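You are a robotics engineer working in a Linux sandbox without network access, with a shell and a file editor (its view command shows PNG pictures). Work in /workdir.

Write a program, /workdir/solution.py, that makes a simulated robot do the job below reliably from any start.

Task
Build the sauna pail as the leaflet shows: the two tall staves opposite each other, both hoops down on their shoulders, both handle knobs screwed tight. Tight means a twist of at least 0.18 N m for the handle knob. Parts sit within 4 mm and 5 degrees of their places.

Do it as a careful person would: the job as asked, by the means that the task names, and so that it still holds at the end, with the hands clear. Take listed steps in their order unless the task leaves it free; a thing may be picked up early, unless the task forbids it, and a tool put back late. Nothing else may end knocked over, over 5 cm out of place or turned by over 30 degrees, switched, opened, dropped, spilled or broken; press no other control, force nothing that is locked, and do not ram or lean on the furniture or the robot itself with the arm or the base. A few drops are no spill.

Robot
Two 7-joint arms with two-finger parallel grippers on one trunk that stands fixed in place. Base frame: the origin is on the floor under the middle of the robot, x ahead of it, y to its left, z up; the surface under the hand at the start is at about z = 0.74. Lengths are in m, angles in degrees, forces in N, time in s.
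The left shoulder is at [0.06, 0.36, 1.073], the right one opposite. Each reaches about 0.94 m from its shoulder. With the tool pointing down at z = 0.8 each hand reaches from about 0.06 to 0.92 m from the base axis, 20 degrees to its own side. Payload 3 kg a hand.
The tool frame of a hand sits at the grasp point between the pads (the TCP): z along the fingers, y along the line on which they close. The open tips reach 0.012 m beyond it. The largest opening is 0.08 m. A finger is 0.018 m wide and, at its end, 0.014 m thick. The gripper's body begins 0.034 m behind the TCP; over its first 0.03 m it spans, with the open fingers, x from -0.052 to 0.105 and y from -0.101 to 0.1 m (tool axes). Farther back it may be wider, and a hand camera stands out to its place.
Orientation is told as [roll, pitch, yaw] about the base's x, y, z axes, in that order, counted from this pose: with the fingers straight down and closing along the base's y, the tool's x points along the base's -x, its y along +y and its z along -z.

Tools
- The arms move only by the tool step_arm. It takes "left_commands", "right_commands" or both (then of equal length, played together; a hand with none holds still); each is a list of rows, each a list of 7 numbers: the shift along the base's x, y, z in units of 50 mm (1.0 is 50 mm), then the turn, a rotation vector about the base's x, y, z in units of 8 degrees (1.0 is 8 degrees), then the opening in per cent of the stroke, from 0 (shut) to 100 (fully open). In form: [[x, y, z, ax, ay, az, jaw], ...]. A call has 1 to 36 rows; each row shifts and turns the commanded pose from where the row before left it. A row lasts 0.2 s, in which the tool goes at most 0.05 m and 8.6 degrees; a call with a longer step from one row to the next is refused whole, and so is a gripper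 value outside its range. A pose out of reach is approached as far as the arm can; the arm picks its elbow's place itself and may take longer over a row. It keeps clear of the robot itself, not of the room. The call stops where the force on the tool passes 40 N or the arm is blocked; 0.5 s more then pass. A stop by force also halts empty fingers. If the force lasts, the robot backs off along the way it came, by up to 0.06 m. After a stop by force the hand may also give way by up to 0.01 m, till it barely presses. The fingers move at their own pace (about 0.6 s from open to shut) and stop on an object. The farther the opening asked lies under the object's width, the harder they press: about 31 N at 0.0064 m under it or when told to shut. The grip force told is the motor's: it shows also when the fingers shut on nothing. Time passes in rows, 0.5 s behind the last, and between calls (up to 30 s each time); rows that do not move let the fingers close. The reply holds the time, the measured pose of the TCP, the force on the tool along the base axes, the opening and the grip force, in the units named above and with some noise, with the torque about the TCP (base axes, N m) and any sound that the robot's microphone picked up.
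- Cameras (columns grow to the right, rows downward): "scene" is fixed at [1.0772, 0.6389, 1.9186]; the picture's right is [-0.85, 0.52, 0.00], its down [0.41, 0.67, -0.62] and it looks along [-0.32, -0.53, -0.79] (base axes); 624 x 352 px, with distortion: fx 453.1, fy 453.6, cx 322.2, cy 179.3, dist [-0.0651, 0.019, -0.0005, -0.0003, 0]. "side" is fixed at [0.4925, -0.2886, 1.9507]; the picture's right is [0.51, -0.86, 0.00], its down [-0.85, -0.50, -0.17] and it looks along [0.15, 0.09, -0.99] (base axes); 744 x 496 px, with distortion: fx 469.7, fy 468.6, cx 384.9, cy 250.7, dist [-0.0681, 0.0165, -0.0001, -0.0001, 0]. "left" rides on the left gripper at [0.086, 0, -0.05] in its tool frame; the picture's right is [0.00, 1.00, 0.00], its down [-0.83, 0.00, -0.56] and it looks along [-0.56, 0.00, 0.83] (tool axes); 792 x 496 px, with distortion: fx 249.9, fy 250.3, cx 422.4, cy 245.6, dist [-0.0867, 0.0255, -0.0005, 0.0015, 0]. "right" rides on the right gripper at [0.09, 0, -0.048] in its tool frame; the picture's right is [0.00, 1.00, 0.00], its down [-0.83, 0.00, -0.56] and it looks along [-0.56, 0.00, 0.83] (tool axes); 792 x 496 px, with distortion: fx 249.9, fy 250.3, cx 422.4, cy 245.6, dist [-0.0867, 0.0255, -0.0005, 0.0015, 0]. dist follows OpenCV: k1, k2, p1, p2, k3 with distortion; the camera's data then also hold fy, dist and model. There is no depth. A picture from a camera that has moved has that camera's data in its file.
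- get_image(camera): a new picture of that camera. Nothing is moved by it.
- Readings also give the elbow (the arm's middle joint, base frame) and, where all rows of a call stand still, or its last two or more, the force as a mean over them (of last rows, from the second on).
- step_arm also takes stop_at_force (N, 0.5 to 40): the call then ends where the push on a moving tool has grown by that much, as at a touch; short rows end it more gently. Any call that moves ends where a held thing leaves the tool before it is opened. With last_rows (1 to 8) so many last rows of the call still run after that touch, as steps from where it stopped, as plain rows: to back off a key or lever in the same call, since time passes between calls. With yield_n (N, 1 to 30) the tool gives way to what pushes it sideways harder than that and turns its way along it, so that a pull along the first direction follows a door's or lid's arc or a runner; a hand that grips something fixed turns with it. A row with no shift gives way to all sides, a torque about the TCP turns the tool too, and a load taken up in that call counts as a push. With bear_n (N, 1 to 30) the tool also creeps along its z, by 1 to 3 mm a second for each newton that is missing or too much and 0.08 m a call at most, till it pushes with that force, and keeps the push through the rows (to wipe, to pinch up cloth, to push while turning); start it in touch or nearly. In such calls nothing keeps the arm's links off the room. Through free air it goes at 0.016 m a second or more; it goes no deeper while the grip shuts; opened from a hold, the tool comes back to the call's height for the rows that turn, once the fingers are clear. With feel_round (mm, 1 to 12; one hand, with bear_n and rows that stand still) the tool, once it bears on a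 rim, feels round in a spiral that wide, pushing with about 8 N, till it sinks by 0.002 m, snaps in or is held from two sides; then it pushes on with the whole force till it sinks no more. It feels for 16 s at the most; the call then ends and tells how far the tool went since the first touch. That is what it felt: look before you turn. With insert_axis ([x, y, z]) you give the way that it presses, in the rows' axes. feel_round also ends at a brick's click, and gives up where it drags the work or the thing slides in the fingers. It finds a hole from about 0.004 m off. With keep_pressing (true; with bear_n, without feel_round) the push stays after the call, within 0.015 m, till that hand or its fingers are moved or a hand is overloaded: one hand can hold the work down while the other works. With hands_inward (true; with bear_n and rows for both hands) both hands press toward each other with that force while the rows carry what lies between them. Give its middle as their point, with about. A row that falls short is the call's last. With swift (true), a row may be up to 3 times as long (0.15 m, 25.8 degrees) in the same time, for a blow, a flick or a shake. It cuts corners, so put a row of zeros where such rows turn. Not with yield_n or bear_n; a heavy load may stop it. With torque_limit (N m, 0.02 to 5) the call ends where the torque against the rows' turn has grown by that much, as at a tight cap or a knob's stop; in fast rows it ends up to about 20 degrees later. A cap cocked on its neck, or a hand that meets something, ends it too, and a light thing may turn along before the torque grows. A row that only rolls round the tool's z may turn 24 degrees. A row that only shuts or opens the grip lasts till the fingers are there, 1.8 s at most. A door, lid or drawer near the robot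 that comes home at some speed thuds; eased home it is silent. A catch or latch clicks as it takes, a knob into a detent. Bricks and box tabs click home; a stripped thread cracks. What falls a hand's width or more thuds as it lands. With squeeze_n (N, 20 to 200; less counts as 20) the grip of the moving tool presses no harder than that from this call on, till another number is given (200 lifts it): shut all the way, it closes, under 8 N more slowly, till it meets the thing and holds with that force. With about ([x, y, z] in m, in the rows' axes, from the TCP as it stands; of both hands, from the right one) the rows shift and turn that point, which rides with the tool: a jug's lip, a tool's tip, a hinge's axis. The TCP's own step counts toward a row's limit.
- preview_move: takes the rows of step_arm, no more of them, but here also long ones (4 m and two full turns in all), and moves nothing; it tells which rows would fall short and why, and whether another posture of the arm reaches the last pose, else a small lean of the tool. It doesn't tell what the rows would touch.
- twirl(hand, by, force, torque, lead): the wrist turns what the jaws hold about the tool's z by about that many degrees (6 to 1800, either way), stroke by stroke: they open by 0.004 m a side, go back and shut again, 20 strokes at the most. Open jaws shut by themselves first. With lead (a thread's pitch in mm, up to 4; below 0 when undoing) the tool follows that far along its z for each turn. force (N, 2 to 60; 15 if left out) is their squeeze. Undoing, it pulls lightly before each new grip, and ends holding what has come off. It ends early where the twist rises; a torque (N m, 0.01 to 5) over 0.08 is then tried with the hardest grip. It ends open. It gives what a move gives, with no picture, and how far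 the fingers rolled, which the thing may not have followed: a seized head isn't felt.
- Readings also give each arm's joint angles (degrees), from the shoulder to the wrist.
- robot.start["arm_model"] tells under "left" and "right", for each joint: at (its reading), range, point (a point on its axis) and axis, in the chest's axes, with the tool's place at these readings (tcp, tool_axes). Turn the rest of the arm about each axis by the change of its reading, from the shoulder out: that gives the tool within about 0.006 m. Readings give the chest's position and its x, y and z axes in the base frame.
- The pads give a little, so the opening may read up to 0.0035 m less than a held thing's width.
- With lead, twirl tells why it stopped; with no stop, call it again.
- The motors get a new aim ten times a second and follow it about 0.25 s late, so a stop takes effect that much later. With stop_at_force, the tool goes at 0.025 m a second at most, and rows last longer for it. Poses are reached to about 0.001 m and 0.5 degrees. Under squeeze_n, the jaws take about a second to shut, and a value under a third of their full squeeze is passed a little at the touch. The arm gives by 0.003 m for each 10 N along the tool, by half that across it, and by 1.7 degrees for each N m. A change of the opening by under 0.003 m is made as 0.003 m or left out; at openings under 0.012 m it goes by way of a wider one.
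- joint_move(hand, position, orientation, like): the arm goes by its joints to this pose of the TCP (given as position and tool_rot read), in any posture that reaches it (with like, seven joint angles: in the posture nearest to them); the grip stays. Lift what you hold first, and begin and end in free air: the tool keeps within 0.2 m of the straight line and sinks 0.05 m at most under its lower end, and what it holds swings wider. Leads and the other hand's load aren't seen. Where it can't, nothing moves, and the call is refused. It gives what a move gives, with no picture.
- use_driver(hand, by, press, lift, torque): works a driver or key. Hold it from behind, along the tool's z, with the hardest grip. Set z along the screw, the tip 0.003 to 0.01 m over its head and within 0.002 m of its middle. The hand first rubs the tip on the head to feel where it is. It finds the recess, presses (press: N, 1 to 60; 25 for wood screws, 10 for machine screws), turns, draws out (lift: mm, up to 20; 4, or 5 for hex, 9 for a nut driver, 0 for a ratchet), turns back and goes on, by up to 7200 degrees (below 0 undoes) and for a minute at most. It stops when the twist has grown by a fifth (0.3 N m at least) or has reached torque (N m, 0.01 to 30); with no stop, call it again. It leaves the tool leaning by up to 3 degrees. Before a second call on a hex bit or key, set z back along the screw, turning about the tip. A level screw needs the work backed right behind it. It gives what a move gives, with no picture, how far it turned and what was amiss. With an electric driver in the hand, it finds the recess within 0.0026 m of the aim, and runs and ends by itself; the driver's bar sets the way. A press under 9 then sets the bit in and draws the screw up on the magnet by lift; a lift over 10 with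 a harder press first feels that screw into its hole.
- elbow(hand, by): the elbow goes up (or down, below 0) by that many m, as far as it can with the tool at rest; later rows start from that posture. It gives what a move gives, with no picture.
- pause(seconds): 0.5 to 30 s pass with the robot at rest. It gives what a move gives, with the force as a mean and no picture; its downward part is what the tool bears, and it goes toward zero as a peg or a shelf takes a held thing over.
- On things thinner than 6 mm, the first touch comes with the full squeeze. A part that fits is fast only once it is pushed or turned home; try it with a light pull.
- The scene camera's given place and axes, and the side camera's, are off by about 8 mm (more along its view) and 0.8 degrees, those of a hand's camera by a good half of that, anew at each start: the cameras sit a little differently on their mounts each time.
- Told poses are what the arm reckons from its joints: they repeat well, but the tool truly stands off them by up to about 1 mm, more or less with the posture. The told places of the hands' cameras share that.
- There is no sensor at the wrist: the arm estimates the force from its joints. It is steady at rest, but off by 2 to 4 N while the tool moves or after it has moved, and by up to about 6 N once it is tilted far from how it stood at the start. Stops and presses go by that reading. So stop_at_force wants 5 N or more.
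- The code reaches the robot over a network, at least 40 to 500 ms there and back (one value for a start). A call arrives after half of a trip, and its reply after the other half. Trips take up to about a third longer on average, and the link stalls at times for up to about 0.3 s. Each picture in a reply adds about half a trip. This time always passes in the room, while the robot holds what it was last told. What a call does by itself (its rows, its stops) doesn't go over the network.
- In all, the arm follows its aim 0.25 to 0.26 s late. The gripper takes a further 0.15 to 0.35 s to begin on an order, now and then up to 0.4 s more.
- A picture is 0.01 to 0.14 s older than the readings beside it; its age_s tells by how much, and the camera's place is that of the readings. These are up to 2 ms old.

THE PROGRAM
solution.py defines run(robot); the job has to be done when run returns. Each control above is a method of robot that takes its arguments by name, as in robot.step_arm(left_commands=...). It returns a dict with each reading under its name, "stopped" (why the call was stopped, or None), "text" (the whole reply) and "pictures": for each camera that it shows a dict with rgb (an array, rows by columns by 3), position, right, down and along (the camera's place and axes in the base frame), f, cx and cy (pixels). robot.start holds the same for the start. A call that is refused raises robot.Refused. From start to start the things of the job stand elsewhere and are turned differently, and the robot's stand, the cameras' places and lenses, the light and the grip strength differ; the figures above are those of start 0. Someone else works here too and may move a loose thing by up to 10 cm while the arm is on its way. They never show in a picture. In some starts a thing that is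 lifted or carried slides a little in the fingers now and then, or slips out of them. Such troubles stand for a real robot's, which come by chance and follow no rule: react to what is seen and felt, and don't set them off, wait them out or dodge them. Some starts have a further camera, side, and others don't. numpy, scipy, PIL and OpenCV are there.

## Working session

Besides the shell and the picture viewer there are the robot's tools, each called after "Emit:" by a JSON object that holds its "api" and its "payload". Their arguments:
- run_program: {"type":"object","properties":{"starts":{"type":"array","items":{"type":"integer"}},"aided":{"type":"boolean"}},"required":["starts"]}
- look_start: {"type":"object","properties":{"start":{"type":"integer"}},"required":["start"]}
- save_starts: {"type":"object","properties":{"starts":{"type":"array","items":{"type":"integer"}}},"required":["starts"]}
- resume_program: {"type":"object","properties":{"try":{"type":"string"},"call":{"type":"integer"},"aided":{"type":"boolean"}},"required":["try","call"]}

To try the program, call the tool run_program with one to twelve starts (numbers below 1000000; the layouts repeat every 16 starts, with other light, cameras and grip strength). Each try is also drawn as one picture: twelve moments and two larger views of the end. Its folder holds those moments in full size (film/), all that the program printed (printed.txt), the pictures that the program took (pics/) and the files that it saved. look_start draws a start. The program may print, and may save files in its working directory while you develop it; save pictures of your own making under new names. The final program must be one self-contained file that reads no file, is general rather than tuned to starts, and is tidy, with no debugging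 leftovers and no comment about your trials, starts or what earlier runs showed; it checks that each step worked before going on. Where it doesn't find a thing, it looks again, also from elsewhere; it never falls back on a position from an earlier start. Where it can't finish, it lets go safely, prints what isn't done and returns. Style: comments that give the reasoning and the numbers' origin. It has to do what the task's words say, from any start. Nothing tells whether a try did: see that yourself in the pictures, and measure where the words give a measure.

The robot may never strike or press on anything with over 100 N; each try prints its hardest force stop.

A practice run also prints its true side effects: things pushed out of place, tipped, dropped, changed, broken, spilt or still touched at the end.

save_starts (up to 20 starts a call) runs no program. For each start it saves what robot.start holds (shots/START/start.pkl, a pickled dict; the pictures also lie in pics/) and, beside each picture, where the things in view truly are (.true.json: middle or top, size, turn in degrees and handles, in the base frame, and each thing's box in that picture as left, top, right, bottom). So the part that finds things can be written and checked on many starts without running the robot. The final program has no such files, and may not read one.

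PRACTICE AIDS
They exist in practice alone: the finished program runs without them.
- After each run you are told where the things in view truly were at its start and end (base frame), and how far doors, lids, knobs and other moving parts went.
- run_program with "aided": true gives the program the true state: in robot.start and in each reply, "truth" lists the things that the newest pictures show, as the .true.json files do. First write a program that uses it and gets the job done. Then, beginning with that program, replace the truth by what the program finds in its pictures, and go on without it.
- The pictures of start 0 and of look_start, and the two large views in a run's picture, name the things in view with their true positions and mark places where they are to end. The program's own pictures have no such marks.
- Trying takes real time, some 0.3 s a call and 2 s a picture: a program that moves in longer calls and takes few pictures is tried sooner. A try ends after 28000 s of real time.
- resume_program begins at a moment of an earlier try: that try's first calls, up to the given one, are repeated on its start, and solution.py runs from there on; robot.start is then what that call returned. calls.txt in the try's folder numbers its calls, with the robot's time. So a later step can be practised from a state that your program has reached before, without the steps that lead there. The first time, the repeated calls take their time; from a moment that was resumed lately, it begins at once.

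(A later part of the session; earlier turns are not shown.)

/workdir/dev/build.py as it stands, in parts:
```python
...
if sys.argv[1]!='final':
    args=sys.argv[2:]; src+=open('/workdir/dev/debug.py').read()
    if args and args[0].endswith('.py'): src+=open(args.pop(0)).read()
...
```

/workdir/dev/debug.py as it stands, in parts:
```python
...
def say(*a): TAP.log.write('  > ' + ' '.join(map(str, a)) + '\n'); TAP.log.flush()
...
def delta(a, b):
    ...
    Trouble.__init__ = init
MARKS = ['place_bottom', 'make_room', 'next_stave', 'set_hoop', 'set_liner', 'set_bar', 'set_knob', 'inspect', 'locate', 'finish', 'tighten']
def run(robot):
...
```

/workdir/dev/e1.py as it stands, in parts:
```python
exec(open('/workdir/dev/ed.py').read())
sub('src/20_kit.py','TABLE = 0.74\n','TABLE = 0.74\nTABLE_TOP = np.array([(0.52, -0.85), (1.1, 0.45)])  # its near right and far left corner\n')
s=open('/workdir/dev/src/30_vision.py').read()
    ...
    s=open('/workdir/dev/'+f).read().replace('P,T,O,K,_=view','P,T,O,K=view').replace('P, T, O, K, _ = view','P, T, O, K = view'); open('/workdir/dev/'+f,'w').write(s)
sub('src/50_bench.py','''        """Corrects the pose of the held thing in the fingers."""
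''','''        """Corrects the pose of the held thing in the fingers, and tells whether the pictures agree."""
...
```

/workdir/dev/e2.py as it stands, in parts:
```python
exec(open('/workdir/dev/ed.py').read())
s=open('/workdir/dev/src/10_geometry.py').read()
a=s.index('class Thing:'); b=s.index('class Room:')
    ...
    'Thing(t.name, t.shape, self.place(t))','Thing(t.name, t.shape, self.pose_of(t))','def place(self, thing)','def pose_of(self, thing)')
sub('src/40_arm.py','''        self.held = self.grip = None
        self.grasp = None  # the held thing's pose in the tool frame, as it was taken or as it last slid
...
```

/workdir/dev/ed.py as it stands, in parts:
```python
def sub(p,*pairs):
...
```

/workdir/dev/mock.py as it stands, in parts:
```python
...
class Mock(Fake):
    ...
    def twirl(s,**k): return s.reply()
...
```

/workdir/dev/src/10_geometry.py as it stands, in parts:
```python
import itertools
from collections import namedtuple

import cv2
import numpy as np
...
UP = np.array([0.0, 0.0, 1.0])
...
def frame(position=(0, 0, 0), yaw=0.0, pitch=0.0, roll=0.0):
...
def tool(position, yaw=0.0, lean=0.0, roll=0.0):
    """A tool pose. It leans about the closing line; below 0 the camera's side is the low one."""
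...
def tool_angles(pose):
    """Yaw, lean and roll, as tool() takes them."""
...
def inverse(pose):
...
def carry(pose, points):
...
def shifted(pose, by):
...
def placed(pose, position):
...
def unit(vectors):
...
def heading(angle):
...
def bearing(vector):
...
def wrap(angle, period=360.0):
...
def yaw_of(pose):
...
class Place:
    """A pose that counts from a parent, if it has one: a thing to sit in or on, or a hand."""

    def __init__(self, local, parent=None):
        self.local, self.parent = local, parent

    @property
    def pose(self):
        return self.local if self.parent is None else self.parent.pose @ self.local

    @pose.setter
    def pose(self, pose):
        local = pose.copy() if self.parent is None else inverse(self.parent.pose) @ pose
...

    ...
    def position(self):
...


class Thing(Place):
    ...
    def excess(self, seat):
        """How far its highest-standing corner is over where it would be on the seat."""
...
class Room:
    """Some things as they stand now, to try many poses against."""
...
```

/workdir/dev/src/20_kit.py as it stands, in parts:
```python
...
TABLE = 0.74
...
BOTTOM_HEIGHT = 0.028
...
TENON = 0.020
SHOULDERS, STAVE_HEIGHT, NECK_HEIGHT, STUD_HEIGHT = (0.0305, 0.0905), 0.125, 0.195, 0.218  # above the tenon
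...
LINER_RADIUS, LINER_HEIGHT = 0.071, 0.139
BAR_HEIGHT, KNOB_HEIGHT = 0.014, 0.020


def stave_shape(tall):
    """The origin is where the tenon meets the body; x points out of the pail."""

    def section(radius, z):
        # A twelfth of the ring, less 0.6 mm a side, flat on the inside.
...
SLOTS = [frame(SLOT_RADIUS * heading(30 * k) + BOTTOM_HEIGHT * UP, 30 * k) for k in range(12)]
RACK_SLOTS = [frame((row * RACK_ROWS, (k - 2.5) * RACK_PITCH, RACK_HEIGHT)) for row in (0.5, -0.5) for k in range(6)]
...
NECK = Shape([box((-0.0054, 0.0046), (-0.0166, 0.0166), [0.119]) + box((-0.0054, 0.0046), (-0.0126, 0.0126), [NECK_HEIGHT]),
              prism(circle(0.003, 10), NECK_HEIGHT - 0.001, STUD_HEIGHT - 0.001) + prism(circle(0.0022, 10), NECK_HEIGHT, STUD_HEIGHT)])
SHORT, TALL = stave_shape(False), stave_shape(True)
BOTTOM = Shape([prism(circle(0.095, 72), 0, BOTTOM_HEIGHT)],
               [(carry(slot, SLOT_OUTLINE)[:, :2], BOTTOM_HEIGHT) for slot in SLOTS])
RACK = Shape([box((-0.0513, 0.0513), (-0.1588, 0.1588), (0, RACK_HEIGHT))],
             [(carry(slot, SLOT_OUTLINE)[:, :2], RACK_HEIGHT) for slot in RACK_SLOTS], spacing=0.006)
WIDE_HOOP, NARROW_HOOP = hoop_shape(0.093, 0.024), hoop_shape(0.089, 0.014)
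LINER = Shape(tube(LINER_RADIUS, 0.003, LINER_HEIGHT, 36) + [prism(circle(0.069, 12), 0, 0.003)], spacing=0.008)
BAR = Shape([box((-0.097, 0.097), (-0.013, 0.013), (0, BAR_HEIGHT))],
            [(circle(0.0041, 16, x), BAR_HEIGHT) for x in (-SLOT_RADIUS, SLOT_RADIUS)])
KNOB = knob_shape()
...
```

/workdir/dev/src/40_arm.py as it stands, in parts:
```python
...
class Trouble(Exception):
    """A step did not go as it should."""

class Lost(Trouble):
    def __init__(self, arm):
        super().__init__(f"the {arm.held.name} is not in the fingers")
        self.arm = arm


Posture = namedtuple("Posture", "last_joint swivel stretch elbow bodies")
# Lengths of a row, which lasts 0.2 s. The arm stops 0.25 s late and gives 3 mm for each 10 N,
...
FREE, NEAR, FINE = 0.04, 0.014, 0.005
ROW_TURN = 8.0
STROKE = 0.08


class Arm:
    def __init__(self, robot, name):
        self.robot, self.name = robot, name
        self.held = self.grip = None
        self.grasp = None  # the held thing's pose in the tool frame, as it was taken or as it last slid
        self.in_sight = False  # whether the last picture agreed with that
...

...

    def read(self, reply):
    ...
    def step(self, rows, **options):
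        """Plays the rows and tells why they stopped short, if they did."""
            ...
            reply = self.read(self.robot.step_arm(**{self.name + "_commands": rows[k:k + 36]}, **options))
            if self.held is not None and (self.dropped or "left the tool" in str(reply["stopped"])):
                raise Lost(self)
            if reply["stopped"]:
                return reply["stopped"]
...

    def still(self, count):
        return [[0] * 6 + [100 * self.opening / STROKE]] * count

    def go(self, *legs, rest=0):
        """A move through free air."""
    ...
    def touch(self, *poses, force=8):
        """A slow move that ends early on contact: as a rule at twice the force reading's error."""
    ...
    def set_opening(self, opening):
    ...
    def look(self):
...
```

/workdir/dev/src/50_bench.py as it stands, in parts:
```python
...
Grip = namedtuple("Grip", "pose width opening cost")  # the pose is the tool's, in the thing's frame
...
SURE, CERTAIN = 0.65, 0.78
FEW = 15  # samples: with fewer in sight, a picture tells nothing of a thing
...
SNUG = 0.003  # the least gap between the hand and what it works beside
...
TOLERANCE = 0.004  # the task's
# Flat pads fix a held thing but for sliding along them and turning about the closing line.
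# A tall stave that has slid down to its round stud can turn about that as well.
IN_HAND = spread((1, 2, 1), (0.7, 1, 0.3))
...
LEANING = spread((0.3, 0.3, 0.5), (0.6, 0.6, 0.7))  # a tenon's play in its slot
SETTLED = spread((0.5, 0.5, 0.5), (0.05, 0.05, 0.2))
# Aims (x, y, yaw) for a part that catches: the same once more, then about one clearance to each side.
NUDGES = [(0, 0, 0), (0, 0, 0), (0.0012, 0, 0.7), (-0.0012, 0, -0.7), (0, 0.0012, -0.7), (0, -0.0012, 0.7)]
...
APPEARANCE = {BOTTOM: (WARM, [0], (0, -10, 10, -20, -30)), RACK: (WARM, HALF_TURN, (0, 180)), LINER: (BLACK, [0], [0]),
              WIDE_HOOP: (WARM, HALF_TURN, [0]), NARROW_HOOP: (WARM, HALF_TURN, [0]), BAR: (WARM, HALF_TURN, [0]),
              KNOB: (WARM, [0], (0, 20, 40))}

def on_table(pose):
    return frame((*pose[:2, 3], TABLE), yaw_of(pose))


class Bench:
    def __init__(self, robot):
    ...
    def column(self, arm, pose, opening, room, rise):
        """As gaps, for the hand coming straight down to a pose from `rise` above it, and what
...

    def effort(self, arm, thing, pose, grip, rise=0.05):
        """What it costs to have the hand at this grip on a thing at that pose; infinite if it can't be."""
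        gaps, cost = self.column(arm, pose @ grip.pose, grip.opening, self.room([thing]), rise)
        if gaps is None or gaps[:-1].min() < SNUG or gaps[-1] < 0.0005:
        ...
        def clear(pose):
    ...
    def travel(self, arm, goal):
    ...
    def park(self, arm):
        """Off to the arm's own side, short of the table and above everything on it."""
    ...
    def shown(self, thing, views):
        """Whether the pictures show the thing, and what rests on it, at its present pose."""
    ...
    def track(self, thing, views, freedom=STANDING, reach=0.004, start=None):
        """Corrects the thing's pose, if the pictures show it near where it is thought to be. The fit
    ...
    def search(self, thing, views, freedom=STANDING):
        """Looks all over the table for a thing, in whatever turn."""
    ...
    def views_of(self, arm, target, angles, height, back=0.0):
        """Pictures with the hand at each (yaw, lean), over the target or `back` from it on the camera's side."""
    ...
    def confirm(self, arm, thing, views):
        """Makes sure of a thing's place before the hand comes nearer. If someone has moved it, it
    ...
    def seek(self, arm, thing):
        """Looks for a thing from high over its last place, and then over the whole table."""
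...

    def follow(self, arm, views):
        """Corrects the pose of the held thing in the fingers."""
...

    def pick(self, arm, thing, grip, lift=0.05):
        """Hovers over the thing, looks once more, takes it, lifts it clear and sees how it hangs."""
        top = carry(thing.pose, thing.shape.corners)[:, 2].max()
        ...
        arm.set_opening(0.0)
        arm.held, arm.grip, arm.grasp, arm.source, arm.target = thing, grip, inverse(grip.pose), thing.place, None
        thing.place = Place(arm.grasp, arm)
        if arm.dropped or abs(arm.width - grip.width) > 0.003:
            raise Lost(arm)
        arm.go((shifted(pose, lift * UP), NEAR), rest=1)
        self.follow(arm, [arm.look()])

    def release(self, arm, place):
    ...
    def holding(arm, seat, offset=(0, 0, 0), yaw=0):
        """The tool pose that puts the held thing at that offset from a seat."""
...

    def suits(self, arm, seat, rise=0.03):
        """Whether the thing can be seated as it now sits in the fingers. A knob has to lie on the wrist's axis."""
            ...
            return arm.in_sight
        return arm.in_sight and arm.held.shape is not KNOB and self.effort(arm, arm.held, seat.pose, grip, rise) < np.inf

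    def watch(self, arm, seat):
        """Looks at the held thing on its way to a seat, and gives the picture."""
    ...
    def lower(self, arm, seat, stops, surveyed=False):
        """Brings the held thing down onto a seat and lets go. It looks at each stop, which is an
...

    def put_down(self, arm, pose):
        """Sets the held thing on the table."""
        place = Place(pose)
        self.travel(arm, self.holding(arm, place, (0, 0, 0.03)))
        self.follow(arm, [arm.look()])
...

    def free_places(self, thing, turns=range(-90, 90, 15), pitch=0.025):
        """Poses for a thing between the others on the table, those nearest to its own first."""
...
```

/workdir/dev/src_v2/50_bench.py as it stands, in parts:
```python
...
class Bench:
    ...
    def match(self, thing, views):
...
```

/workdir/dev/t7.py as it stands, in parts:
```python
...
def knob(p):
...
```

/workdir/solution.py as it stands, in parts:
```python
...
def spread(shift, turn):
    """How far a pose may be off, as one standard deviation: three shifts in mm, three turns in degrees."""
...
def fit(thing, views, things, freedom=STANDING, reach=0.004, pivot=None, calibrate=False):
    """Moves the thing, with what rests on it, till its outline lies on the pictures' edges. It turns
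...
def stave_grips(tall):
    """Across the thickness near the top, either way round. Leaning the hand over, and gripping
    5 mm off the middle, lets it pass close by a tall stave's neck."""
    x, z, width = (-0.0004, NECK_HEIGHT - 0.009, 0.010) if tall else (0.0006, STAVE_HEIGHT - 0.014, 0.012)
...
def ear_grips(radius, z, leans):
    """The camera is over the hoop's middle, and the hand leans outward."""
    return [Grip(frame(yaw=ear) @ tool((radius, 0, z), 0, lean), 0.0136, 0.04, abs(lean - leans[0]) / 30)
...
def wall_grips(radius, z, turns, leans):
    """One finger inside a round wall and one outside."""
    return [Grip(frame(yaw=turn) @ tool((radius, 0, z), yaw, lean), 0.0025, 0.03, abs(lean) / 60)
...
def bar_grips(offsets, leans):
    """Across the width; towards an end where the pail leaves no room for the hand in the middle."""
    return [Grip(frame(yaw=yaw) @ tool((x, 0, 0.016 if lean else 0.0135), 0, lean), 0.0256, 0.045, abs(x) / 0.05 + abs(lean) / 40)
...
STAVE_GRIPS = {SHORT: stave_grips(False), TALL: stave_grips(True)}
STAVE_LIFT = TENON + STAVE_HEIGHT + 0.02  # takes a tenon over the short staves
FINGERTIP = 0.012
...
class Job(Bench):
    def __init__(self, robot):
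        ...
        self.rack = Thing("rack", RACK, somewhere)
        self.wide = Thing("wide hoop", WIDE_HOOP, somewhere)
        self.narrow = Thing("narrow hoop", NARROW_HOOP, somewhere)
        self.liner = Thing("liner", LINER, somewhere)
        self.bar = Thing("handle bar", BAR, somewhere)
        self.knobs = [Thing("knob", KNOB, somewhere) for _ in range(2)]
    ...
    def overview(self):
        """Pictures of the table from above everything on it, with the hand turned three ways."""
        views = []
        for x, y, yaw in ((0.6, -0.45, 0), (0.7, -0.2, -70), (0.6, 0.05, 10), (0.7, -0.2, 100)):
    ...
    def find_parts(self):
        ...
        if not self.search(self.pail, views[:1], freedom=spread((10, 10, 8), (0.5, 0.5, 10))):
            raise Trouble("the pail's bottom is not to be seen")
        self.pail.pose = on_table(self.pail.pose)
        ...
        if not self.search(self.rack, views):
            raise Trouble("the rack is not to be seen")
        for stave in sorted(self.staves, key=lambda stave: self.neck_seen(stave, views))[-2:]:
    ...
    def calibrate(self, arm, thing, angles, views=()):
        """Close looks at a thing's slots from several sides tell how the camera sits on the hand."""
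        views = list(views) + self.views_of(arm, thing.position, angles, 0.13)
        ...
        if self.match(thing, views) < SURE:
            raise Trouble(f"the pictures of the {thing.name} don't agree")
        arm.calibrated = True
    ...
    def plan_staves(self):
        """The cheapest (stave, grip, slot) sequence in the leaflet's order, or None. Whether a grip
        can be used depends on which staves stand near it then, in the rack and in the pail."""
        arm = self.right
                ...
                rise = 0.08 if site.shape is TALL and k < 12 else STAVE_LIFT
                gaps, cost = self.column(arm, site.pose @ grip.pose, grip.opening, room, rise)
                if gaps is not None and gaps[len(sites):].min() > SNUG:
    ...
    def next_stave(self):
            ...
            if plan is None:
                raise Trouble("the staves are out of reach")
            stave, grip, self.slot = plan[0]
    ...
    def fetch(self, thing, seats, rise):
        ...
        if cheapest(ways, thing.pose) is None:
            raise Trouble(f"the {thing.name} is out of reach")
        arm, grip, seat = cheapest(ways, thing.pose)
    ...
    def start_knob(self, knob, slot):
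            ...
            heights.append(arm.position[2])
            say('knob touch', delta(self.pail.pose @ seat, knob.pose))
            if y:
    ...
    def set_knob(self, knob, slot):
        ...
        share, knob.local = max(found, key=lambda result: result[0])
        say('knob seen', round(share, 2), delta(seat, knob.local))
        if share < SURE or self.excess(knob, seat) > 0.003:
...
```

```bash
cd /workdir; cp dev/src/60_job.py dev/old_job.txt; python - <<'E'
exec(open('dev/ed.py').read())
sub('src/40_arm.py',
'''class Lost(Trouble):
    def __init__(self, arm):
        super().__init__(f"the {arm.held.name} is not in the fingers")
        self.arm = arm


''','',
'''        self.held = self.grip = None
''','''        self.held = self.lost = self.grip = None
''',
'''            if self.held is not None and (self.dropped or "left the tool" in str(reply["stopped"])):
                raise Lost(self)
''','''            if self.held is not None and (self.width < EMPTY or "left the tool" in str(reply["stopped"])):
                self.lose()
''',
'''    def still(self, count):''','''    def lose(self):
        self.lost, self.held = self.held, None
        self.lost.place = Place(on_table(self.lost.pose))
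        raise Trouble(f"the {self.lost.name} is not in the fingers")

    def still(self, count):''',
'''    @property
    def dropped(self):
        return self.held is not None and self.width < 0.001  # half the thinnest wall

''','',
'''STROKE = 0.08
''','''STROKE = 0.08
EMPTY = 0.001  # an opening of half the thinnest wall
''')
sub('src/20_kit.py','''BAR_HEIGHT, KNOB_HEIGHT = 0.014, 0.020

''','''BAR_HEIGHT, KNOB_HEIGHT = 0.014, 0.020


def on_table(pose):
    return frame((*pose[:2, 3], TABLE), yaw_of(pose))

''')
sub('src/50_bench.py',
'''def on_table(pose):
    return frame((*pose[:2, 3], TABLE), yaw_of(pose))


''','',
'''    def effort(self, arm, thing, pose, grip, rise=0.05):''','''    def effort(self, arm, pose, grip, room, rise=0.05):''',
'''grip.opening, self.room([thing]), rise)''','''grip.opening, room, rise)''',
'''    def pick(self, arm, thing, grip, lift=0.05):
        """Hovers over the thing, looks once more, takes it, lifts it clear and sees how it hangs."""''',
'''    def pick(self, arm, thing, grip, target, lift=0.05):
        """Hovers over the thing, looks once more, takes it, lifts it clear and sees how it hangs."""''',
'''thing.place, None
''','''thing.place, target
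''',
'''        if arm.dropped or abs(arm.width - grip.width) > 0.003:
            raise Lost(arm)
        arm.go((shifted(pose, lift * UP), NEAR), rest=1)
        self.follow(arm, [arm.look()])
''','''        if arm.width < EMPTY or abs(arm.width - grip.width) > 0.003:
            arm.lose()
        arm.go((shifted(pose, lift * UP), NEAR), rest=1)
        self.watch(arm, target)
''',
'''self.effort(arm, arm.held, seat.pose, grip, rise) < np.inf''','''self.effort(arm, seat.pose, grip, self.room([arm.held])) < np.inf''',
'''    def suits(self, arm, seat, rise=0.03):''','''    def suits(self, arm, seat):''',
'''    def put_down(self, arm, pose):
        """Sets the held thing on the table."""
        place = Place(pose)
''','''    def put_down(self, arm, place):
        """Sets the held thing on the table."""
''',
'''    def free_places(self, thing, turns=range(-90, 90, 15), pitch=0.025):''','''    def free_places(self, thing, turns=(0,), pitch=0.025):''',
'''    def follow(self, arm, views):''','''    def sits(self, thing, seat, views):
        """Whether the pictures show the thing on that seat, or stuck on its way down to it. It is
        put where they show it, or else on the seat."""
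        thing.place = seat
        self.track(seat.parent, views)
        best = CERTAIN, None
        for rise in np.arange(0, 0.07, 0.008):
            thing.pose = shifted(seat.pose, rise * UP)
            fit(thing, views, self.things, STUCK if rise else LEANING, 0.008 if rise else 0.003)
            share, count = match([thing], views, self.things)
            say('sits', thing.name, round(rise, 3), f'{share:.2f} n={count:.0f}', delta(seat.pose, thing.pose))
            if count >= FEW and share >= SURE and thing.excess(seat) < TOLERANCE:
                thing.place = seat
                return True
            if count >= FEW and share > best[0]:
                best = share, thing.place
        thing.place = best[1] or seat
        return best[1] is not None

    def follow(self, arm, views):''',
'''SETTLED = ''','''STUCK = spread((3, 3, 5), (5, 5, 5))
SETTLED = ''')
E
cat > dev/src/60_job.py <<'E'


# ------------------------------------------------------------------ the job

def stave_grips(tall):
    """Across the thickness near the top, either way round. Leaning the hand over, and gripping
    5 mm off the middle, lets it pass close by a tall stave's neck."""
    x, z, width = (-0.0004, NECK_HEIGHT - 0.009, 0.010) if tall else (0.0006, STAVE_HEIGHT - 0.014, 0.012)
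    angles = [(-20, 0), (-30, 0), (-40, 0)] if tall else [(0, 0), (-14, 0), (14, 0), (-30, 0.005)]
    return [Grip(tool(-offset * heading(yaw) + (x, 0, z), yaw, lean), width, 0.036, abs(lean) / 60)
            for yaw in (-90, 90) for lean, offset in angles]


def ear_grips(radius, z, leans):
    """The camera is over the hoop's middle, and the hand leans outward."""
    return [Grip(frame(yaw=ear) @ tool((radius, 0, z), 0, lean), 0.0136, 0.04, abs(lean - leans[0]) / 30)
            for ear in (0, 180) for lean in leans]


def wall_grips(radius, z, turns, leans):
    """One finger inside a round wall and one outside."""
    return [Grip(frame(yaw=turn) @ tool((radius, 0, z), yaw, lean), 0.0025, 0.03, abs(lean) / 60)
            for turn in turns for yaw in (-90, 90) for lean in leans]


def bar_grips(offsets, leans):
    """Across the width; towards an end where the pail leaves no room for the hand in the middle."""
    return [Grip(frame(yaw=yaw) @ tool((x, 0, 0.016 if lean else 0.0135), 0, lean), 0.0256, 0.045, abs(x) / 0.05 + abs(lean) / 40)
            for yaw in (0, 180) for x in offsets for lean in leans]


def knob_grips(leans):
    """With each pad on two lobes."""
    return [Grip(tool((0, 0, 0.017 if lean else 0.015), yaw, lean), 0.029, 0.05, abs(lean) / 40)
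            for yaw in range(0, 360, 60) for lean in leans]


# Grips for setting a part in its place, and spare ones for only laying it down elsewhere.
STAVE_GRIPS = {SHORT: stave_grips(False), TALL: stave_grips(True)}
GRIPS = {WIDE_HOOP: ear_grips(0.108, 0.017, (37, 45)),
         NARROW_HOOP: ear_grips(0.0995, 0.0135, (0, 10)),
         LINER: wall_grips(LINER_RADIUS - 0.0015, LINER_HEIGHT + 0.001, range(0, 360, 30), [0]),
         BAR: bar_grips([0], (0, 15)),
         KNOB: knob_grips([0])}
PAST_EARS = [turn for turn in range(0, 360, 15) if abs(wrap(turn, 180)) > 20]
SPARE_GRIPS = {WIDE_HOOP: wall_grips(0.092, 0.017, PAST_EARS, (0, -30, 30)),
               NARROW_HOOP: wall_grips(0.088, 0.016, PAST_EARS, (0, -30, 30)),
               LINER: wall_grips(LINER_RADIUS - 0.0015, LINER_HEIGHT - 0.003, range(0, 360, 30), (0, -30, 30)),
               BAR: bar_grips((0, -0.03, 0.03, -0.06, 0.06, -0.086, 0.086), (0, -20, 20, -40, 40, 55)),
               KNOB: knob_grips((0, -20, 20, -40, 40, 55))}
# Heights over the bottom on a part's way down. It stops just above each edge that it could catch
# on, and just below where a picture can tell that it has passed. The last height is its seat's.
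LEVELS = {WIDE_HOOP: (STUD_HEIGHT + 0.02, STAVE_HEIGHT + 0.01, SHOULDERS[1] + 0.005, SHOULDERS[0]),
          NARROW_HOOP: (STUD_HEIGHT + 0.02, NECK_HEIGHT + 0.005, NECK_HEIGHT - 0.015, STAVE_HEIGHT + 0.005, SHOULDERS[1]),
          LINER: (STUD_HEIGHT + 0.02, NECK_HEIGHT + 0.005, STAVE_HEIGHT + 0.005, STAVE_HEIGHT - 0.03, 0),
          BAR: (STUD_HEIGHT + 0.062, STUD_HEIGHT + 0.017, STUD_HEIGHT + 0.004, STUD_HEIGHT - 0.009, NECK_HEIGHT),
          KNOB: (STUD_HEIGHT + 0.03, STUD_HEIGHT)}
STAVE_LIFT = TENON + STAVE_HEIGHT + 0.02  # takes a tenon over the short staves
FINGERTIP = 0.012
NEAR_ENOUGH = 0.7  # from the right shoulder; the upright hand reaches 0.79 m
ASKED, TWIST_ERROR = 0.18, 0.02  # N m: the task's twist, and the scatter of its reading
SCREWED = spread((1.5, 1.5, 2), (0.1, 0.1, 10))
TRIES = 5
Way = namedtuple("Way", "cost arm grip seat")


class Job(Bench):
    def __init__(self, robot):
        super().__init__(robot)
        somewhere = frame(TABLE * UP)
        self.pail = Thing("pail", BOTTOM, somewhere)
        self.rack = Thing("rack", RACK, somewhere)
        self.staves = [Thing("short stave", SHORT, slot, self.rack) for slot in RACK_SLOTS]
        self.wide = Thing("wide hoop", WIDE_HOOP, somewhere)
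        self.narrow = Thing("narrow hoop", NARROW_HOOP, somewhere)
        self.liner = Thing("liner", LINER, somewhere)
        self.bar = Thing("handle bar", BAR, somewhere)
        self.knobs = [Thing(name, KNOB, somewhere) for name in ("first knob", "second knob")]
        self.parts = [self.wide, self.narrow, self.liner, self.bar] + self.knobs  # in the leaflet's order
        self.done = []
        self.overviews = 0

    @property
    def filled(self):
        """The staves in the pail by their slots' numbers. The tall ones go into 0 and 6."""
        return {k: stave for k, slot in enumerate(SLOTS) for stave in self.staves
                if stave.parent is self.pail and np.linalg.norm((stave.local - slot)[:3, 3]) < TOLERANCE}

    def seats(self, part):
        """The part's place in the pail, in each turn that will do. The hoops' ears stand square to the handle."""
        level = LEVELS[part.shape][-1]
        if part in self.knobs:
            return [Place(SLOTS[6 * self.knobs.index(part)] @ frame(level * UP), self.pail)]
        yaws = {LINER: range(0, 360, 30), BAR: (0, 180)}.get(part.shape, (-90, 90))
        return [Place(frame((BOTTOM_HEIGHT + level) * UP, yaw), self.pail) for yaw in yaws]

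    # -------------------------------------------------------------- finding the parts

    def overview(self):
        """Pictures of the table from above everything on it, with the hand turned three ways.
        Each further time they are taken from other places."""
        side, views = (0, 1, -1)[self.overviews % 3], []
        self.overviews += 1
        for x, y, yaw in ((0.6, -0.45, 0), (0.7, -0.2, -70), (0.6, 0.05, 10), (0.7, -0.2, 100)):
            self.right.go((tool((x - 0.04 * side, y + 0.07 * side, 1.11), yaw + 20 * side), FREE), rest=1)
            views.append(self.right.look())
        return views

    def find_parts(self):
        self.things = []
        for arm in (self.left, self.right):
            arm.go((shifted(arm.pose, (1.12 - arm.position[2]) * UP), FREE))
        self.park(self.left)
        views = self.overview()
        # The camera's mount is unknown so far: find the bottom in one picture, then fit both to all.
        if not any(self.search(self.pail, [view], freedom=spread((10, 10, 8), (0.5, 0.5, 10))) for view in views):
            raise Trouble("the pail's bottom is not to be seen")
        self.pail.pose = on_table(self.pail.pose)
        self.things.append(self.pail)
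        for count in range(1, len(views) + 1):
            fit(self.pail, views[:count], self.things, reach=0.012, calibrate=True)
        self.things += [self.rack] + self.staves
        for stave in self.staves:
            stave.name, stave.shape = "short stave", SHORT
        if not self.search(self.rack, views):
            raise Trouble("the rack is not to be seen")
        for stave in sorted(self.staves, key=lambda stave: self.neck_seen(stave, views))[-2:]:
            stave.name, stave.shape = "tall stave", TALL
        for part in [self.liner, self.wide, self.narrow, self.bar] + self.knobs:
            if not self.search(part, views):
                raise Trouble(f"the {part.name} is not to be seen")
            self.things.append(part)
        room = self.room()
        self.area = room.low[:, :2].min(axis=0), room.high[:, :2].max(axis=0)
        self.calibrate(self.right, self.pail, [(180, -20), (70, 0), (-50, -25)], views)

    def neck_seen(self, stave, views):
        neck = Thing("neck", NECK, stave.pose)
        return match([neck], views, self.things + [neck])[0]

    def calibrate(self, arm, thing, angles, views=()):
        """Close looks at a thing's slots from several sides tell how the camera sits on the hand."""
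        views, before = list(views) + self.views_of(arm, thing.position, angles, 0.13), (arm.mount, thing.pose)
        for reach in (0.015, 0.005):
            thing.pose = on_table(thing.pose)
            fit(thing, views, self.things, reach=reach, calibrate=True)
        # Each picture has to agree: the thing may have been moved between two of them.
        if len(views) < 3 or not all(self.shown(thing, [view]) for view in views):
            arm.mount, thing.pose = before
            self.seek(arm if arm.calibrated or arm is self.right else self.use(self.right), thing)
            raise Trouble(f"the pictures of the {thing.name} don't agree")
        arm.calibrated = True

    def use(self, arm):
        """Gets an arm ready to work. The two arms' readings disagree by up to 3 mm, so each goes
        by its own camera."""
        self.park(self.left if arm is self.right else self.right)
        if not arm.calibrated:
            self.calibrate(arm, self.rack, [(0, 0), (90, -15), (-90, -15), (-170, 0)])
        return arm

    # -------------------------------------------------------------- planning

    def sites(self):
        return [Thing("stave", TALL if k % 6 == 0 else SHORT, slot, self.pail) for k, slot in enumerate(SLOTS)]

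    def plan_staves(self):
        """The cheapest (stave, grip, slot) sequence in the leaflet's order, or None. Whether a grip
        can be used depends on which staves stand near it then, in the rack and in the pail."""
        arm, filled = self.right, self.filled
        sites = self.sites() + [stave for stave in self.staves if stave not in filled.values()]
        room, ways = Room(sites + [t for t in self.things if t not in self.staves]), {}
        for k, site in enumerate(sites):
            for n, grip in enumerate(STAVE_GRIPS[site.shape] if k not in filled else []):
                rise = 0.08 if site.shape is TALL and k < 12 else STAVE_LIFT
                gaps, cost = self.column(arm, site.pose @ grip.pose, grip.opening, room, rise)
                if gaps is not None and gaps[len(sites):].min() > SNUG:
                    ways[k, n] = cost + grip.cost, {m for m in range(len(sites)) if m != k and gaps[m] < SNUG}
        moves = {}
        for (source, n), (slot, m) in itertools.product(ways, ways):
            if slot < 12 <= source and n == m and sites[source].shape is sites[slot].shape:
                (one, beside), (two, near) = ways[source, n], ways[slot, n]
                moves.setdefault((source, slot), []).append((one + two, n, (beside | near) - {source, slot}))
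        known = {}

        def best(taken):
            empty = [[k for k in ks if k not in taken] for ks in ((0, 6), range(1, 6), range(7, 12))]
            slots = empty[0] or next((side for side in empty[1:] if 0 < len(side) < 5), empty[1] + empty[2])
            if slots and taken not in known:
                known[taken] = np.inf, None
                for source, slot in itertools.product(taken, slots):
                    free = [(cost, n) for cost, n, blocks in moves.get((source, slot), []) if taken.isdisjoint(blocks)]
                    if free:
                        cost, n = min(free)
                        after, rest = best(taken ^ {source, slot})
                        cost += after + 0.5 * ({(slot - 1) % 12, (slot + 1) % 12} <= taken)  # a tight fit
                        if cost < known[taken][0]:
                            known[taken] = cost, [(sites[source], STAVE_GRIPS[sites[source].shape][n], slot)] + rest
            return known[taken] if slots else (0.0, [])

        return best(frozenset(filled) | frozenset(range(12, len(sites))))[1]

    def room_for(self, part):
        """The other things as they will stand when the part's turn has come."""
        earlier = self.parts[:self.parts.index(part)]
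        seated = [Thing(t.name, t.shape, self.seats(t)[0].pose) for t in earlier]
        return Room(self.sites() + seated + [t for t in self.things if t not in self.staves + earlier + [part]])

    def ways(self, part):
        """The ways of holding the part in its place. The knobs are left to the right arm."""
        room, levels = self.room_for(part), LEVELS[part.shape]
        arms = [self.right] if part in self.knobs else [self.right, self.left]
        for arm, grip, seat in itertools.product(arms, GRIPS[part.shape], self.seats(part)):
            cost = self.effort(arm, seat.pose, grip, room, levels[0] - levels[-1])
            if cost < np.inf:
                yield Way(cost + (arm is self.left), arm, grip, seat)

    def cheapest(self, ways, pose, room):
        """Of the ways, the best one for also having the hand on the thing at that pose, or None."""
        best, least = None, np.inf
        for way in sorted(ways, key=lambda way: way.cost):
            cost = way.cost + self.effort(way.arm, pose, way.grip, room) if way.cost < least else np.inf
            if cost < least:
                best, least = way, cost
        return best

    def choose_handle(self):
        """Numbers the slots so that the whole job can be done where the bottom is. The tall staves
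        best stand 25 degrees left of the right arm's line of reach: then its last joint has room
        for all the others."""
        start, away = self.pail.pose, (self.pail.position - self.right.shoulder)[:2]
        turns = sorted(range(0, 360, 30), key=lambda turn: abs(wrap(yaw_of(start) + turn - bearing(away) - 25)))
        for turn in turns[:3] if np.linalg.norm(away) < NEAR_ENOUGH + 0.005 else []:
            self.pail.pose = start @ frame(yaw=turn)
            if all(any(self.ways(part)) for part in self.parts) and self.plan_staves():
                return True
        self.pail.pose = start
        return False

    # -------------------------------------------------------------- making room

    def place_bottom(self):
        """Where the job can't be done as the bottom lies, it is drawn to the nearest place where it can."""
        if self.choose_handle():
            return
        start, room = self.pail.pose, self.room([self.pail])
        for pose in self.free_places(self.pail, pitch=0.0125):
            way = [(BOTTOM, placed(start, position)) for position in np.linspace(start[:3, 3], pose[:3, 3], 8)[2:]]
            self.pail.pose = pose
            good = np.linalg.norm((pose[:3, 3] - self.right.shoulder)[:2]) < NEAR_ENOUGH and room.gaps(way).min() > 0
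            good = good and self.choose_handle()
            self.pail.pose = start
            if good:
                self.draw(self.pail, (pose - start)[:3, 3] * (1, 1, 0))
                if self.choose_handle():
                    return
                break
        raise Trouble("the pail's bottom is out of reach")

    def draw(self, thing, shift):
        """Slides a flat thing along under two fingertips."""
        arm, room = self.right, self.room([thing])
        away = (thing.position - arm.shoulder) * (1, 1, 0)
        spot = thing.position - np.clip(np.linalg.norm(away) - 0.75, 0, 0.06) * unit(away) + (thing.shape.high[2] + FINGERTIP) * UP
        grips = [Grip(inverse(thing.pose) @ tool(spot, bearing(away) + turn), 0, 0.06, abs(turn) / 180) for turn in range(-180, 180, 30)]
        way = self.cheapest([Way(self.effort(arm, thing.pose, grip, room), arm, grip, None) for grip in grips],
                            shifted(thing.pose, shift), room)
        if way is None:
            raise Trouble(f"the {thing.name} is out of reach")
        arm.opening = way.grip.opening
        self.travel(arm, shifted(thing.pose @ way.grip.pose, 0.025 * UP))
        self.confirm(arm, thing, [arm.look()])
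        # The arm gives 3 mm for 10 N, which is more than the bottom weighs.
        pose = shifted(thing.pose @ way.grip.pose, -0.003 * UP)
        arm.go((pose, FINE), (shifted(pose, shift), FINE), rest=1)
        thing.pose = shifted(thing.pose, shift)
        arm.go((shifted(arm.pose, 0.1 * UP), NEAR), rest=1)
        views = [arm.look()]
        if not self.track(thing, views, reach=0.008):
            self.confirm(arm, thing, views)

    def make_room(self, part):
        """Gives the way to take the part and seat it when its turn has come. If there will be none
        as it lies, it is laid down elsewhere now."""
        ways, then, now = list(self.ways(part)), self.room_for(part), self.room([part])
        if ways and not self.cheapest(ways, part.pose, then):
            spares = [Way(self.effort(arm, part.pose, grip, now) + (arm is self.left), arm, grip, None)
                      for arm in (self.right, self.left) for grip in SPARE_GRIPS[part.shape]]
            spares = [way for way in spares if way.cost < np.inf]
            turns = [0] if part.shape in (KNOB, LINER) else range(-90, 90, 15)
            for pose in self.free_places(part, turns) if spares else []:
                # With a margin, as it won't lie exactly there.
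                spare = all(self.cheapest(ways, shifted(pose, 0.008 * heading(a)), then) for a in (0, 120, 240))
                spare = spare and self.cheapest(spares, pose, now)
                if spare:
                    self.pick(self.use(spare.arm), part, spare.grip, Place(pose))
                    self.put_down(spare.arm, Place(pose))
                    break
        way = self.cheapest(ways, part.pose, then)
        if way is None:
            raise Trouble(f"the {part.name} is out of reach")
        return way

    # -------------------------------------------------------------- the leaflet's steps

    def next_stave(self):
        if not self.filled:
            self.place_bottom()
        plan = self.plan_staves()
        if plan is None:
            raise Trouble("the staves are out of reach")
        stave, grip, slot = plan[0]
        arm, seat = self.use(self.right), Place(SLOTS[slot], self.pail)
        self.pick(arm, stave, grip, seat, STAVE_LIFT)
        # The staves are wedges: 6 mm further out there are 3 mm more between the neighbours.
        self.lower(arm, seat, [(0.006, 0, 0.06 if stave.shape is TALL else STAVE_LIFT), (0.006, 0, TENON + 0.006)])

    def fetch(self, part):
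        way = self.make_room(part)
        self.pick(self.use(way.arm), part, way.grip, way.seat)
        return way.arm, way.seat

    def seated(self, part):
        return part.parent is self.pail and part.excess(self.seats(part)[0]) < TOLERANCE

    def set_part(self, part):
        """A hoop, the liner or the bar."""
        if not self.seated(part):
            arm, seat = self.fetch(part)
            stops = [(0, 0, level - LEVELS[part.shape][-1]) for level in LEVELS[part.shape][:-1]]
            if part is self.bar:
                height = stops.pop(0)[2]
                one, two = self.survey(arm, seat, [(0, side, height) for side in (0.048, -0.048)], (0, 6))
                seat = Place(frame((*(one + two)[:2] / 2, seat.local[2, 3]), yaw_of(seat.local) + bearing(one - two)), self.pail)
            self.lower(arm, seat, stops, surveyed=part is self.bar)
        # The hand's camera has not seen a hoop go down the last part of the way.
        if part in (self.wide, self.narrow):
            self.sits(part, part.place, self.side_views(self.use(self.right), part.place))
            if not self.seated(part):
                raise Trouble(f"the {part.name} is not down on its shoulder")
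        self.done.append(part)

    def side_views(self, arm, place):
        """From 30 cm off and 40 degrees above, on the robot's side: along the handle and across it."""
        yaws = sorted((yaw_of(place.parent.pose) + turn for turn in range(0, 360, 90)), key=lambda yaw: abs(wrap(yaw - 40)))
        return self.views_of(arm, place.position * (1, 1, 0) + TABLE * UP, [(yaw, -25) for yaw in yaws[:2]], 0.2, back=0.19)

    def survey(self, arm, seat, offsets, slots):
        """Gives the studs' tips in the pail's frame. The tall staves have some play, and the held
        thing hides their studs: so it is moved to either side, and each stave's lean is measured."""
        views = []
        for offset in offsets:
            self.travel(arm, self.holding(arm, seat, offset))
            views.append(self.watch(arm, seat))
        self.confirm(arm, self.pail, views)
        for slot in slots:
            self.track(self.filled[slot], views, LEANING, start=self.pail.pose @ SLOTS[slot])
        return [carry(self.filled[slot].local, STUD_HEIGHT * UP) for slot in slots]

    def start_knob(self, knob, slot):
        """Sets the knob on its stud, and keeps the fingers shut on it."""
        arm, seat = self.fetch(knob)
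        turn = tool_angles(arm.grip.pose)[0]  # taken off, so that the camera is over the pail's middle
        seat = Place(seat.local @ frame(yaw=-turn), self.pail)
        tip, = self.survey(arm, seat, [carry(frame(yaw=turn), (-0.015, side, 0.02)) for side in (0.035, -0.035)], [slot])
        seat = Place(placed(seat.local, tip), self.pail)
        self.travel(arm, self.holding(arm, seat, (0, 0, 0.008)))
        # The stud enters the thread by 3 mm, which shows against a first touch beside the hole.
        heights = []
        for x, y, _ in [(*0.006 * heading(turn + 90)[:2], 0)] + NUDGES:
            self.watch(arm, seat)
            arm.go((self.holding(arm, seat, (x, y, 0.004)), FINE), rest=1)
            arm.touch(*(self.holding(arm, seat, (x, y, z)) for z in (0.003, -0.006)))
            arm.step(arm.still(4), bear_n=6)
            heights.append((knob.position - seat.position)[2])
            say('knob touch', delta(seat.pose, knob.pose))
            if heights[-1] < heights[0] - 0.0015:
                knob.place, arm.held = Place(inverse(self.pail.pose) @ knob.pose, self.pail), None
                return
            arm.go((shifted(arm.pose, 0.008 * UP), FINE), rest=1)
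        raise Trouble(f"the {knob.name} won't go on its stud")

    def grip_knob(self, knob):
        """Comes down round a knob on its stud, with the last joint near the middle of its range."""
        arm = self.right
        yaw = tool_angles(arm.pose)[0] + arm.sense * (arm.joints[6] - arm.last_joint.mean()) + 45
        pose = tool(knob.position + 0.0155 * UP, yaw_of(knob.pose) + 60 * round((yaw - yaw_of(knob.pose)) / 60))
        arm.opening = 0.044
        self.travel(arm, shifted(pose, 0.015 * UP))
        arm.go((pose, FINE))

    def find_knob(self, knob, seat):
        """Lets go of a knob and sees how far down its stud it is."""
        arm = self.right
        arm.set_opening(0.044)
        arm.go((shifted(arm.pose, 0.015 * UP), FINE), rest=1)
        views, found = [arm.look()], []
        if not self.track(self.pail, views, reach=0.008):
            self.confirm(arm, self.pail, views)
        for rise, yaw in itertools.product((0, 0.003, 0.006), (0, 20, 40)):
            knob.local = seat.local @ frame(rise * UP, yaw)
            fit(knob, views, self.things, SCREWED, 0.003)
            found.append((match([knob], views, self.things)[0] - 10 * rise, knob.local))
        share, knob.local = max(found, key=lambda result: result[0])
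        say('knob seen', round(share, 2), delta(seat.pose, knob.pose))
        if share < 0.5:
            arm.held = knob
            arm.lose()

    def set_knob(self, knob):
        arm, slot = self.right, 6 * self.knobs.index(knob)
        if knob.parent is self.pail:
            self.grip_knob(knob)
        else:
            self.start_knob(knob, slot)
        seat = Place(self.filled[slot].local @ frame((NECK_HEIGHT + BAR_HEIGHT) * UP), self.pail)
        # Six turns of an M6 thread, in calls of about a minute; never on till the fingertips are on the bar.
        for _ in range(6):
            reply = arm.read(self.robot.twirl(hand=arm.name, by=1800, force=15, torque=0.12, lead=1.0))
            if reply["stopped"] or (arm.position - seat.position)[2] < FINGERTIP:
                break
        self.find_knob(knob, seat)
        if knob.excess(seat) > 0.003:
            raise Trouble(f"the {knob.name} is not down on the bar")
        twist = self.tighten(knob)
        self.find_knob(knob, seat)
        if twist < ASKED + 1.5 * TWIST_ERROR:
            raise Trouble(f"the {knob.name} is not tight")
        self.done.append(knob)

    def tighten(self, knob):
        """Strokes of 6 degrees, each with a new grip, till one of them takes the twist asked for
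        with a safe margin. Gives the highest twist that the knob has taken."""
        arm, best = self.right, 0.0
        self.grip_knob(knob)
        height = arm.position[2]
        for _ in range(12):
            arm.set_opening(0.0)
            # By its own weight the pail would turn along from 0.2 N m on; aiming 3 mm lower adds 10 N.
            arm.step([[0, 0, -0.003 / 0.05, 0, 0, 0, 0]] + [[0, 0, 0, 0, 0, -3 / 8, 0]] * 2 + arm.still(1))
            # The reading's error changes by 0.1 N m as the arm moves, but not as the fingers let go.
            loaded = arm.twist
            arm.set_opening(0.044)
            best = max(best, loaded - arm.twist)
            say('stroke', round(loaded - arm.twist, 2))
            if best >= ASKED + 3.5 * TWIST_ERROR:
                break
            arm.go((shifted(arm.pose, (height - arm.position[2]) * UP), FINE))
        return best

    def inspect(self):
        """A last look at the whole pail. Gives the parts that it shows out of their places."""
        views = self.side_views(self.use(self.right), Place(np.eye(4), self.pail))
        amiss = []
        for part in self.parts[:4]:
            seat = part.place
            if self.sits(part, seat, views) and part.excess(seat) > TOLERANCE:
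                amiss.append(part)
        return amiss

    # -------------------------------------------------------------- when something goes wrong

    def put_back(self, arm):
        if arm.source.parent is None:
            self.put_down(arm, arm.source)
        else:
            self.lower(arm, arm.source, [(0, 0, STAVE_LIFT), (0, 0, TENON + 0.006)])

    def locate(self, arm):
        """Finds what has slipped out: where it came from or where it was to go, or else on the table."""
        thing, below = arm.lost, arm.lost.place
        arm.set_opening(arm.grip.opening)
        for place in (arm.source, arm.target):
            if place.parent is not None and thing.shape is not KNOB and np.linalg.norm((place.position - below.position)[:2]) < 0.05:
                thing.place = place
                if self.sits(thing, place, self.side_views(arm, place)):
                    break
        else:
            thing.place = below
            if thing.shape not in APPEARANCE or not self.seek(arm, thing):
                raise Trouble(f"the {thing.name} is not to be found")
        arm.lost = None

    def attempt(self, step, *arguments):
        """Each try at a step begins with empty hands, and with every thing's place known."""
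        for tries_left in reversed(range(TRIES)):
            try:
                for arm in (self.left, self.right):
                    if arm.held is not None:
                        self.put_back(arm)
                    if arm.lost is not None:
                        self.locate(arm)
                return step(*arguments)
            except (Trouble, self.robot.Refused) as trouble:
                if not tries_left:
                    raise Trouble(str(trouble)) from trouble

    def finish(self):
        """Sets down what is still held, and takes both hands clear."""
        for arm in (self.left, self.right):
            for place in itertools.islice(self.free_places(arm.held), 0, 40, 8) if arm.held else []:
                with suppress(Trouble, self.robot.Refused):
                    if arm.held is not None:
                        self.put_down(arm, Place(place))
            with suppress(Trouble, self.robot.Refused):
                arm.held = None
                arm.set_opening(max(arm.opening, 0.04))
                self.park(arm)

    # -------------------------------------------------------------- the order of work

    def build(self):
        if not self.right.calibrated:
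            self.attempt(self.find_parts)
        if not self.filled:
            self.attempt(self.place_bottom)
            # The hand can't get at small things that lie close to the pail once that stands.
            for part in [self.bar] + self.knobs:
                with suppress(Trouble):
                    self.attempt(self.make_room, part)
        while len(self.filled) < 12:
            self.attempt(self.next_stave)
        for part in self.parts:
            if part not in self.done:
                self.attempt(self.set_knob if part in self.knobs else self.set_part, part)
        for part in self.attempt(self.inspect):
            self.done.remove(part)

    def undone(self):
        missing = 12 - len(self.filled)
        return [f"{missing} of the staves"] * (missing > 0) + [f"the {part.name}" for part in self.parts if part not in self.done]
E
cat > dev/src/90_run.py <<'E'


def run(robot):
    job = Job(robot)
    try:
        job.build()
    except Trouble as trouble:
        print(f"Stopped: {trouble}.")
    finally:
        job.finish()
    undone = job.undone()
    print(f"Not done: {', '.join(undone)}." if undone else "The pail is built.")
E
python - <<'E'
exec(open('/workdir/dev/ed.py').read())
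sub('src/10_geometry.py','from collections import namedtuple\n','from collections import namedtuple\nfrom contextlib import suppress\n')
sub('debug.py',"MARKS = ['place_bottom', 'make_room', 'next_stave', 'set_hoop', 'set_liner', 'set_bar', 'set_knob', 'inspect', 'locate', 'finish', 'tighten']","MARKS = ['draw', 'next_stave', 'set_part', 'set_knob', 'inspect', 'locate', 'put_back', 'finish', 'tighten']")
E
python dev/build.py dev && python -m pyflakes solution.py 2>/dev/null | head
```

```text
(no output)
```

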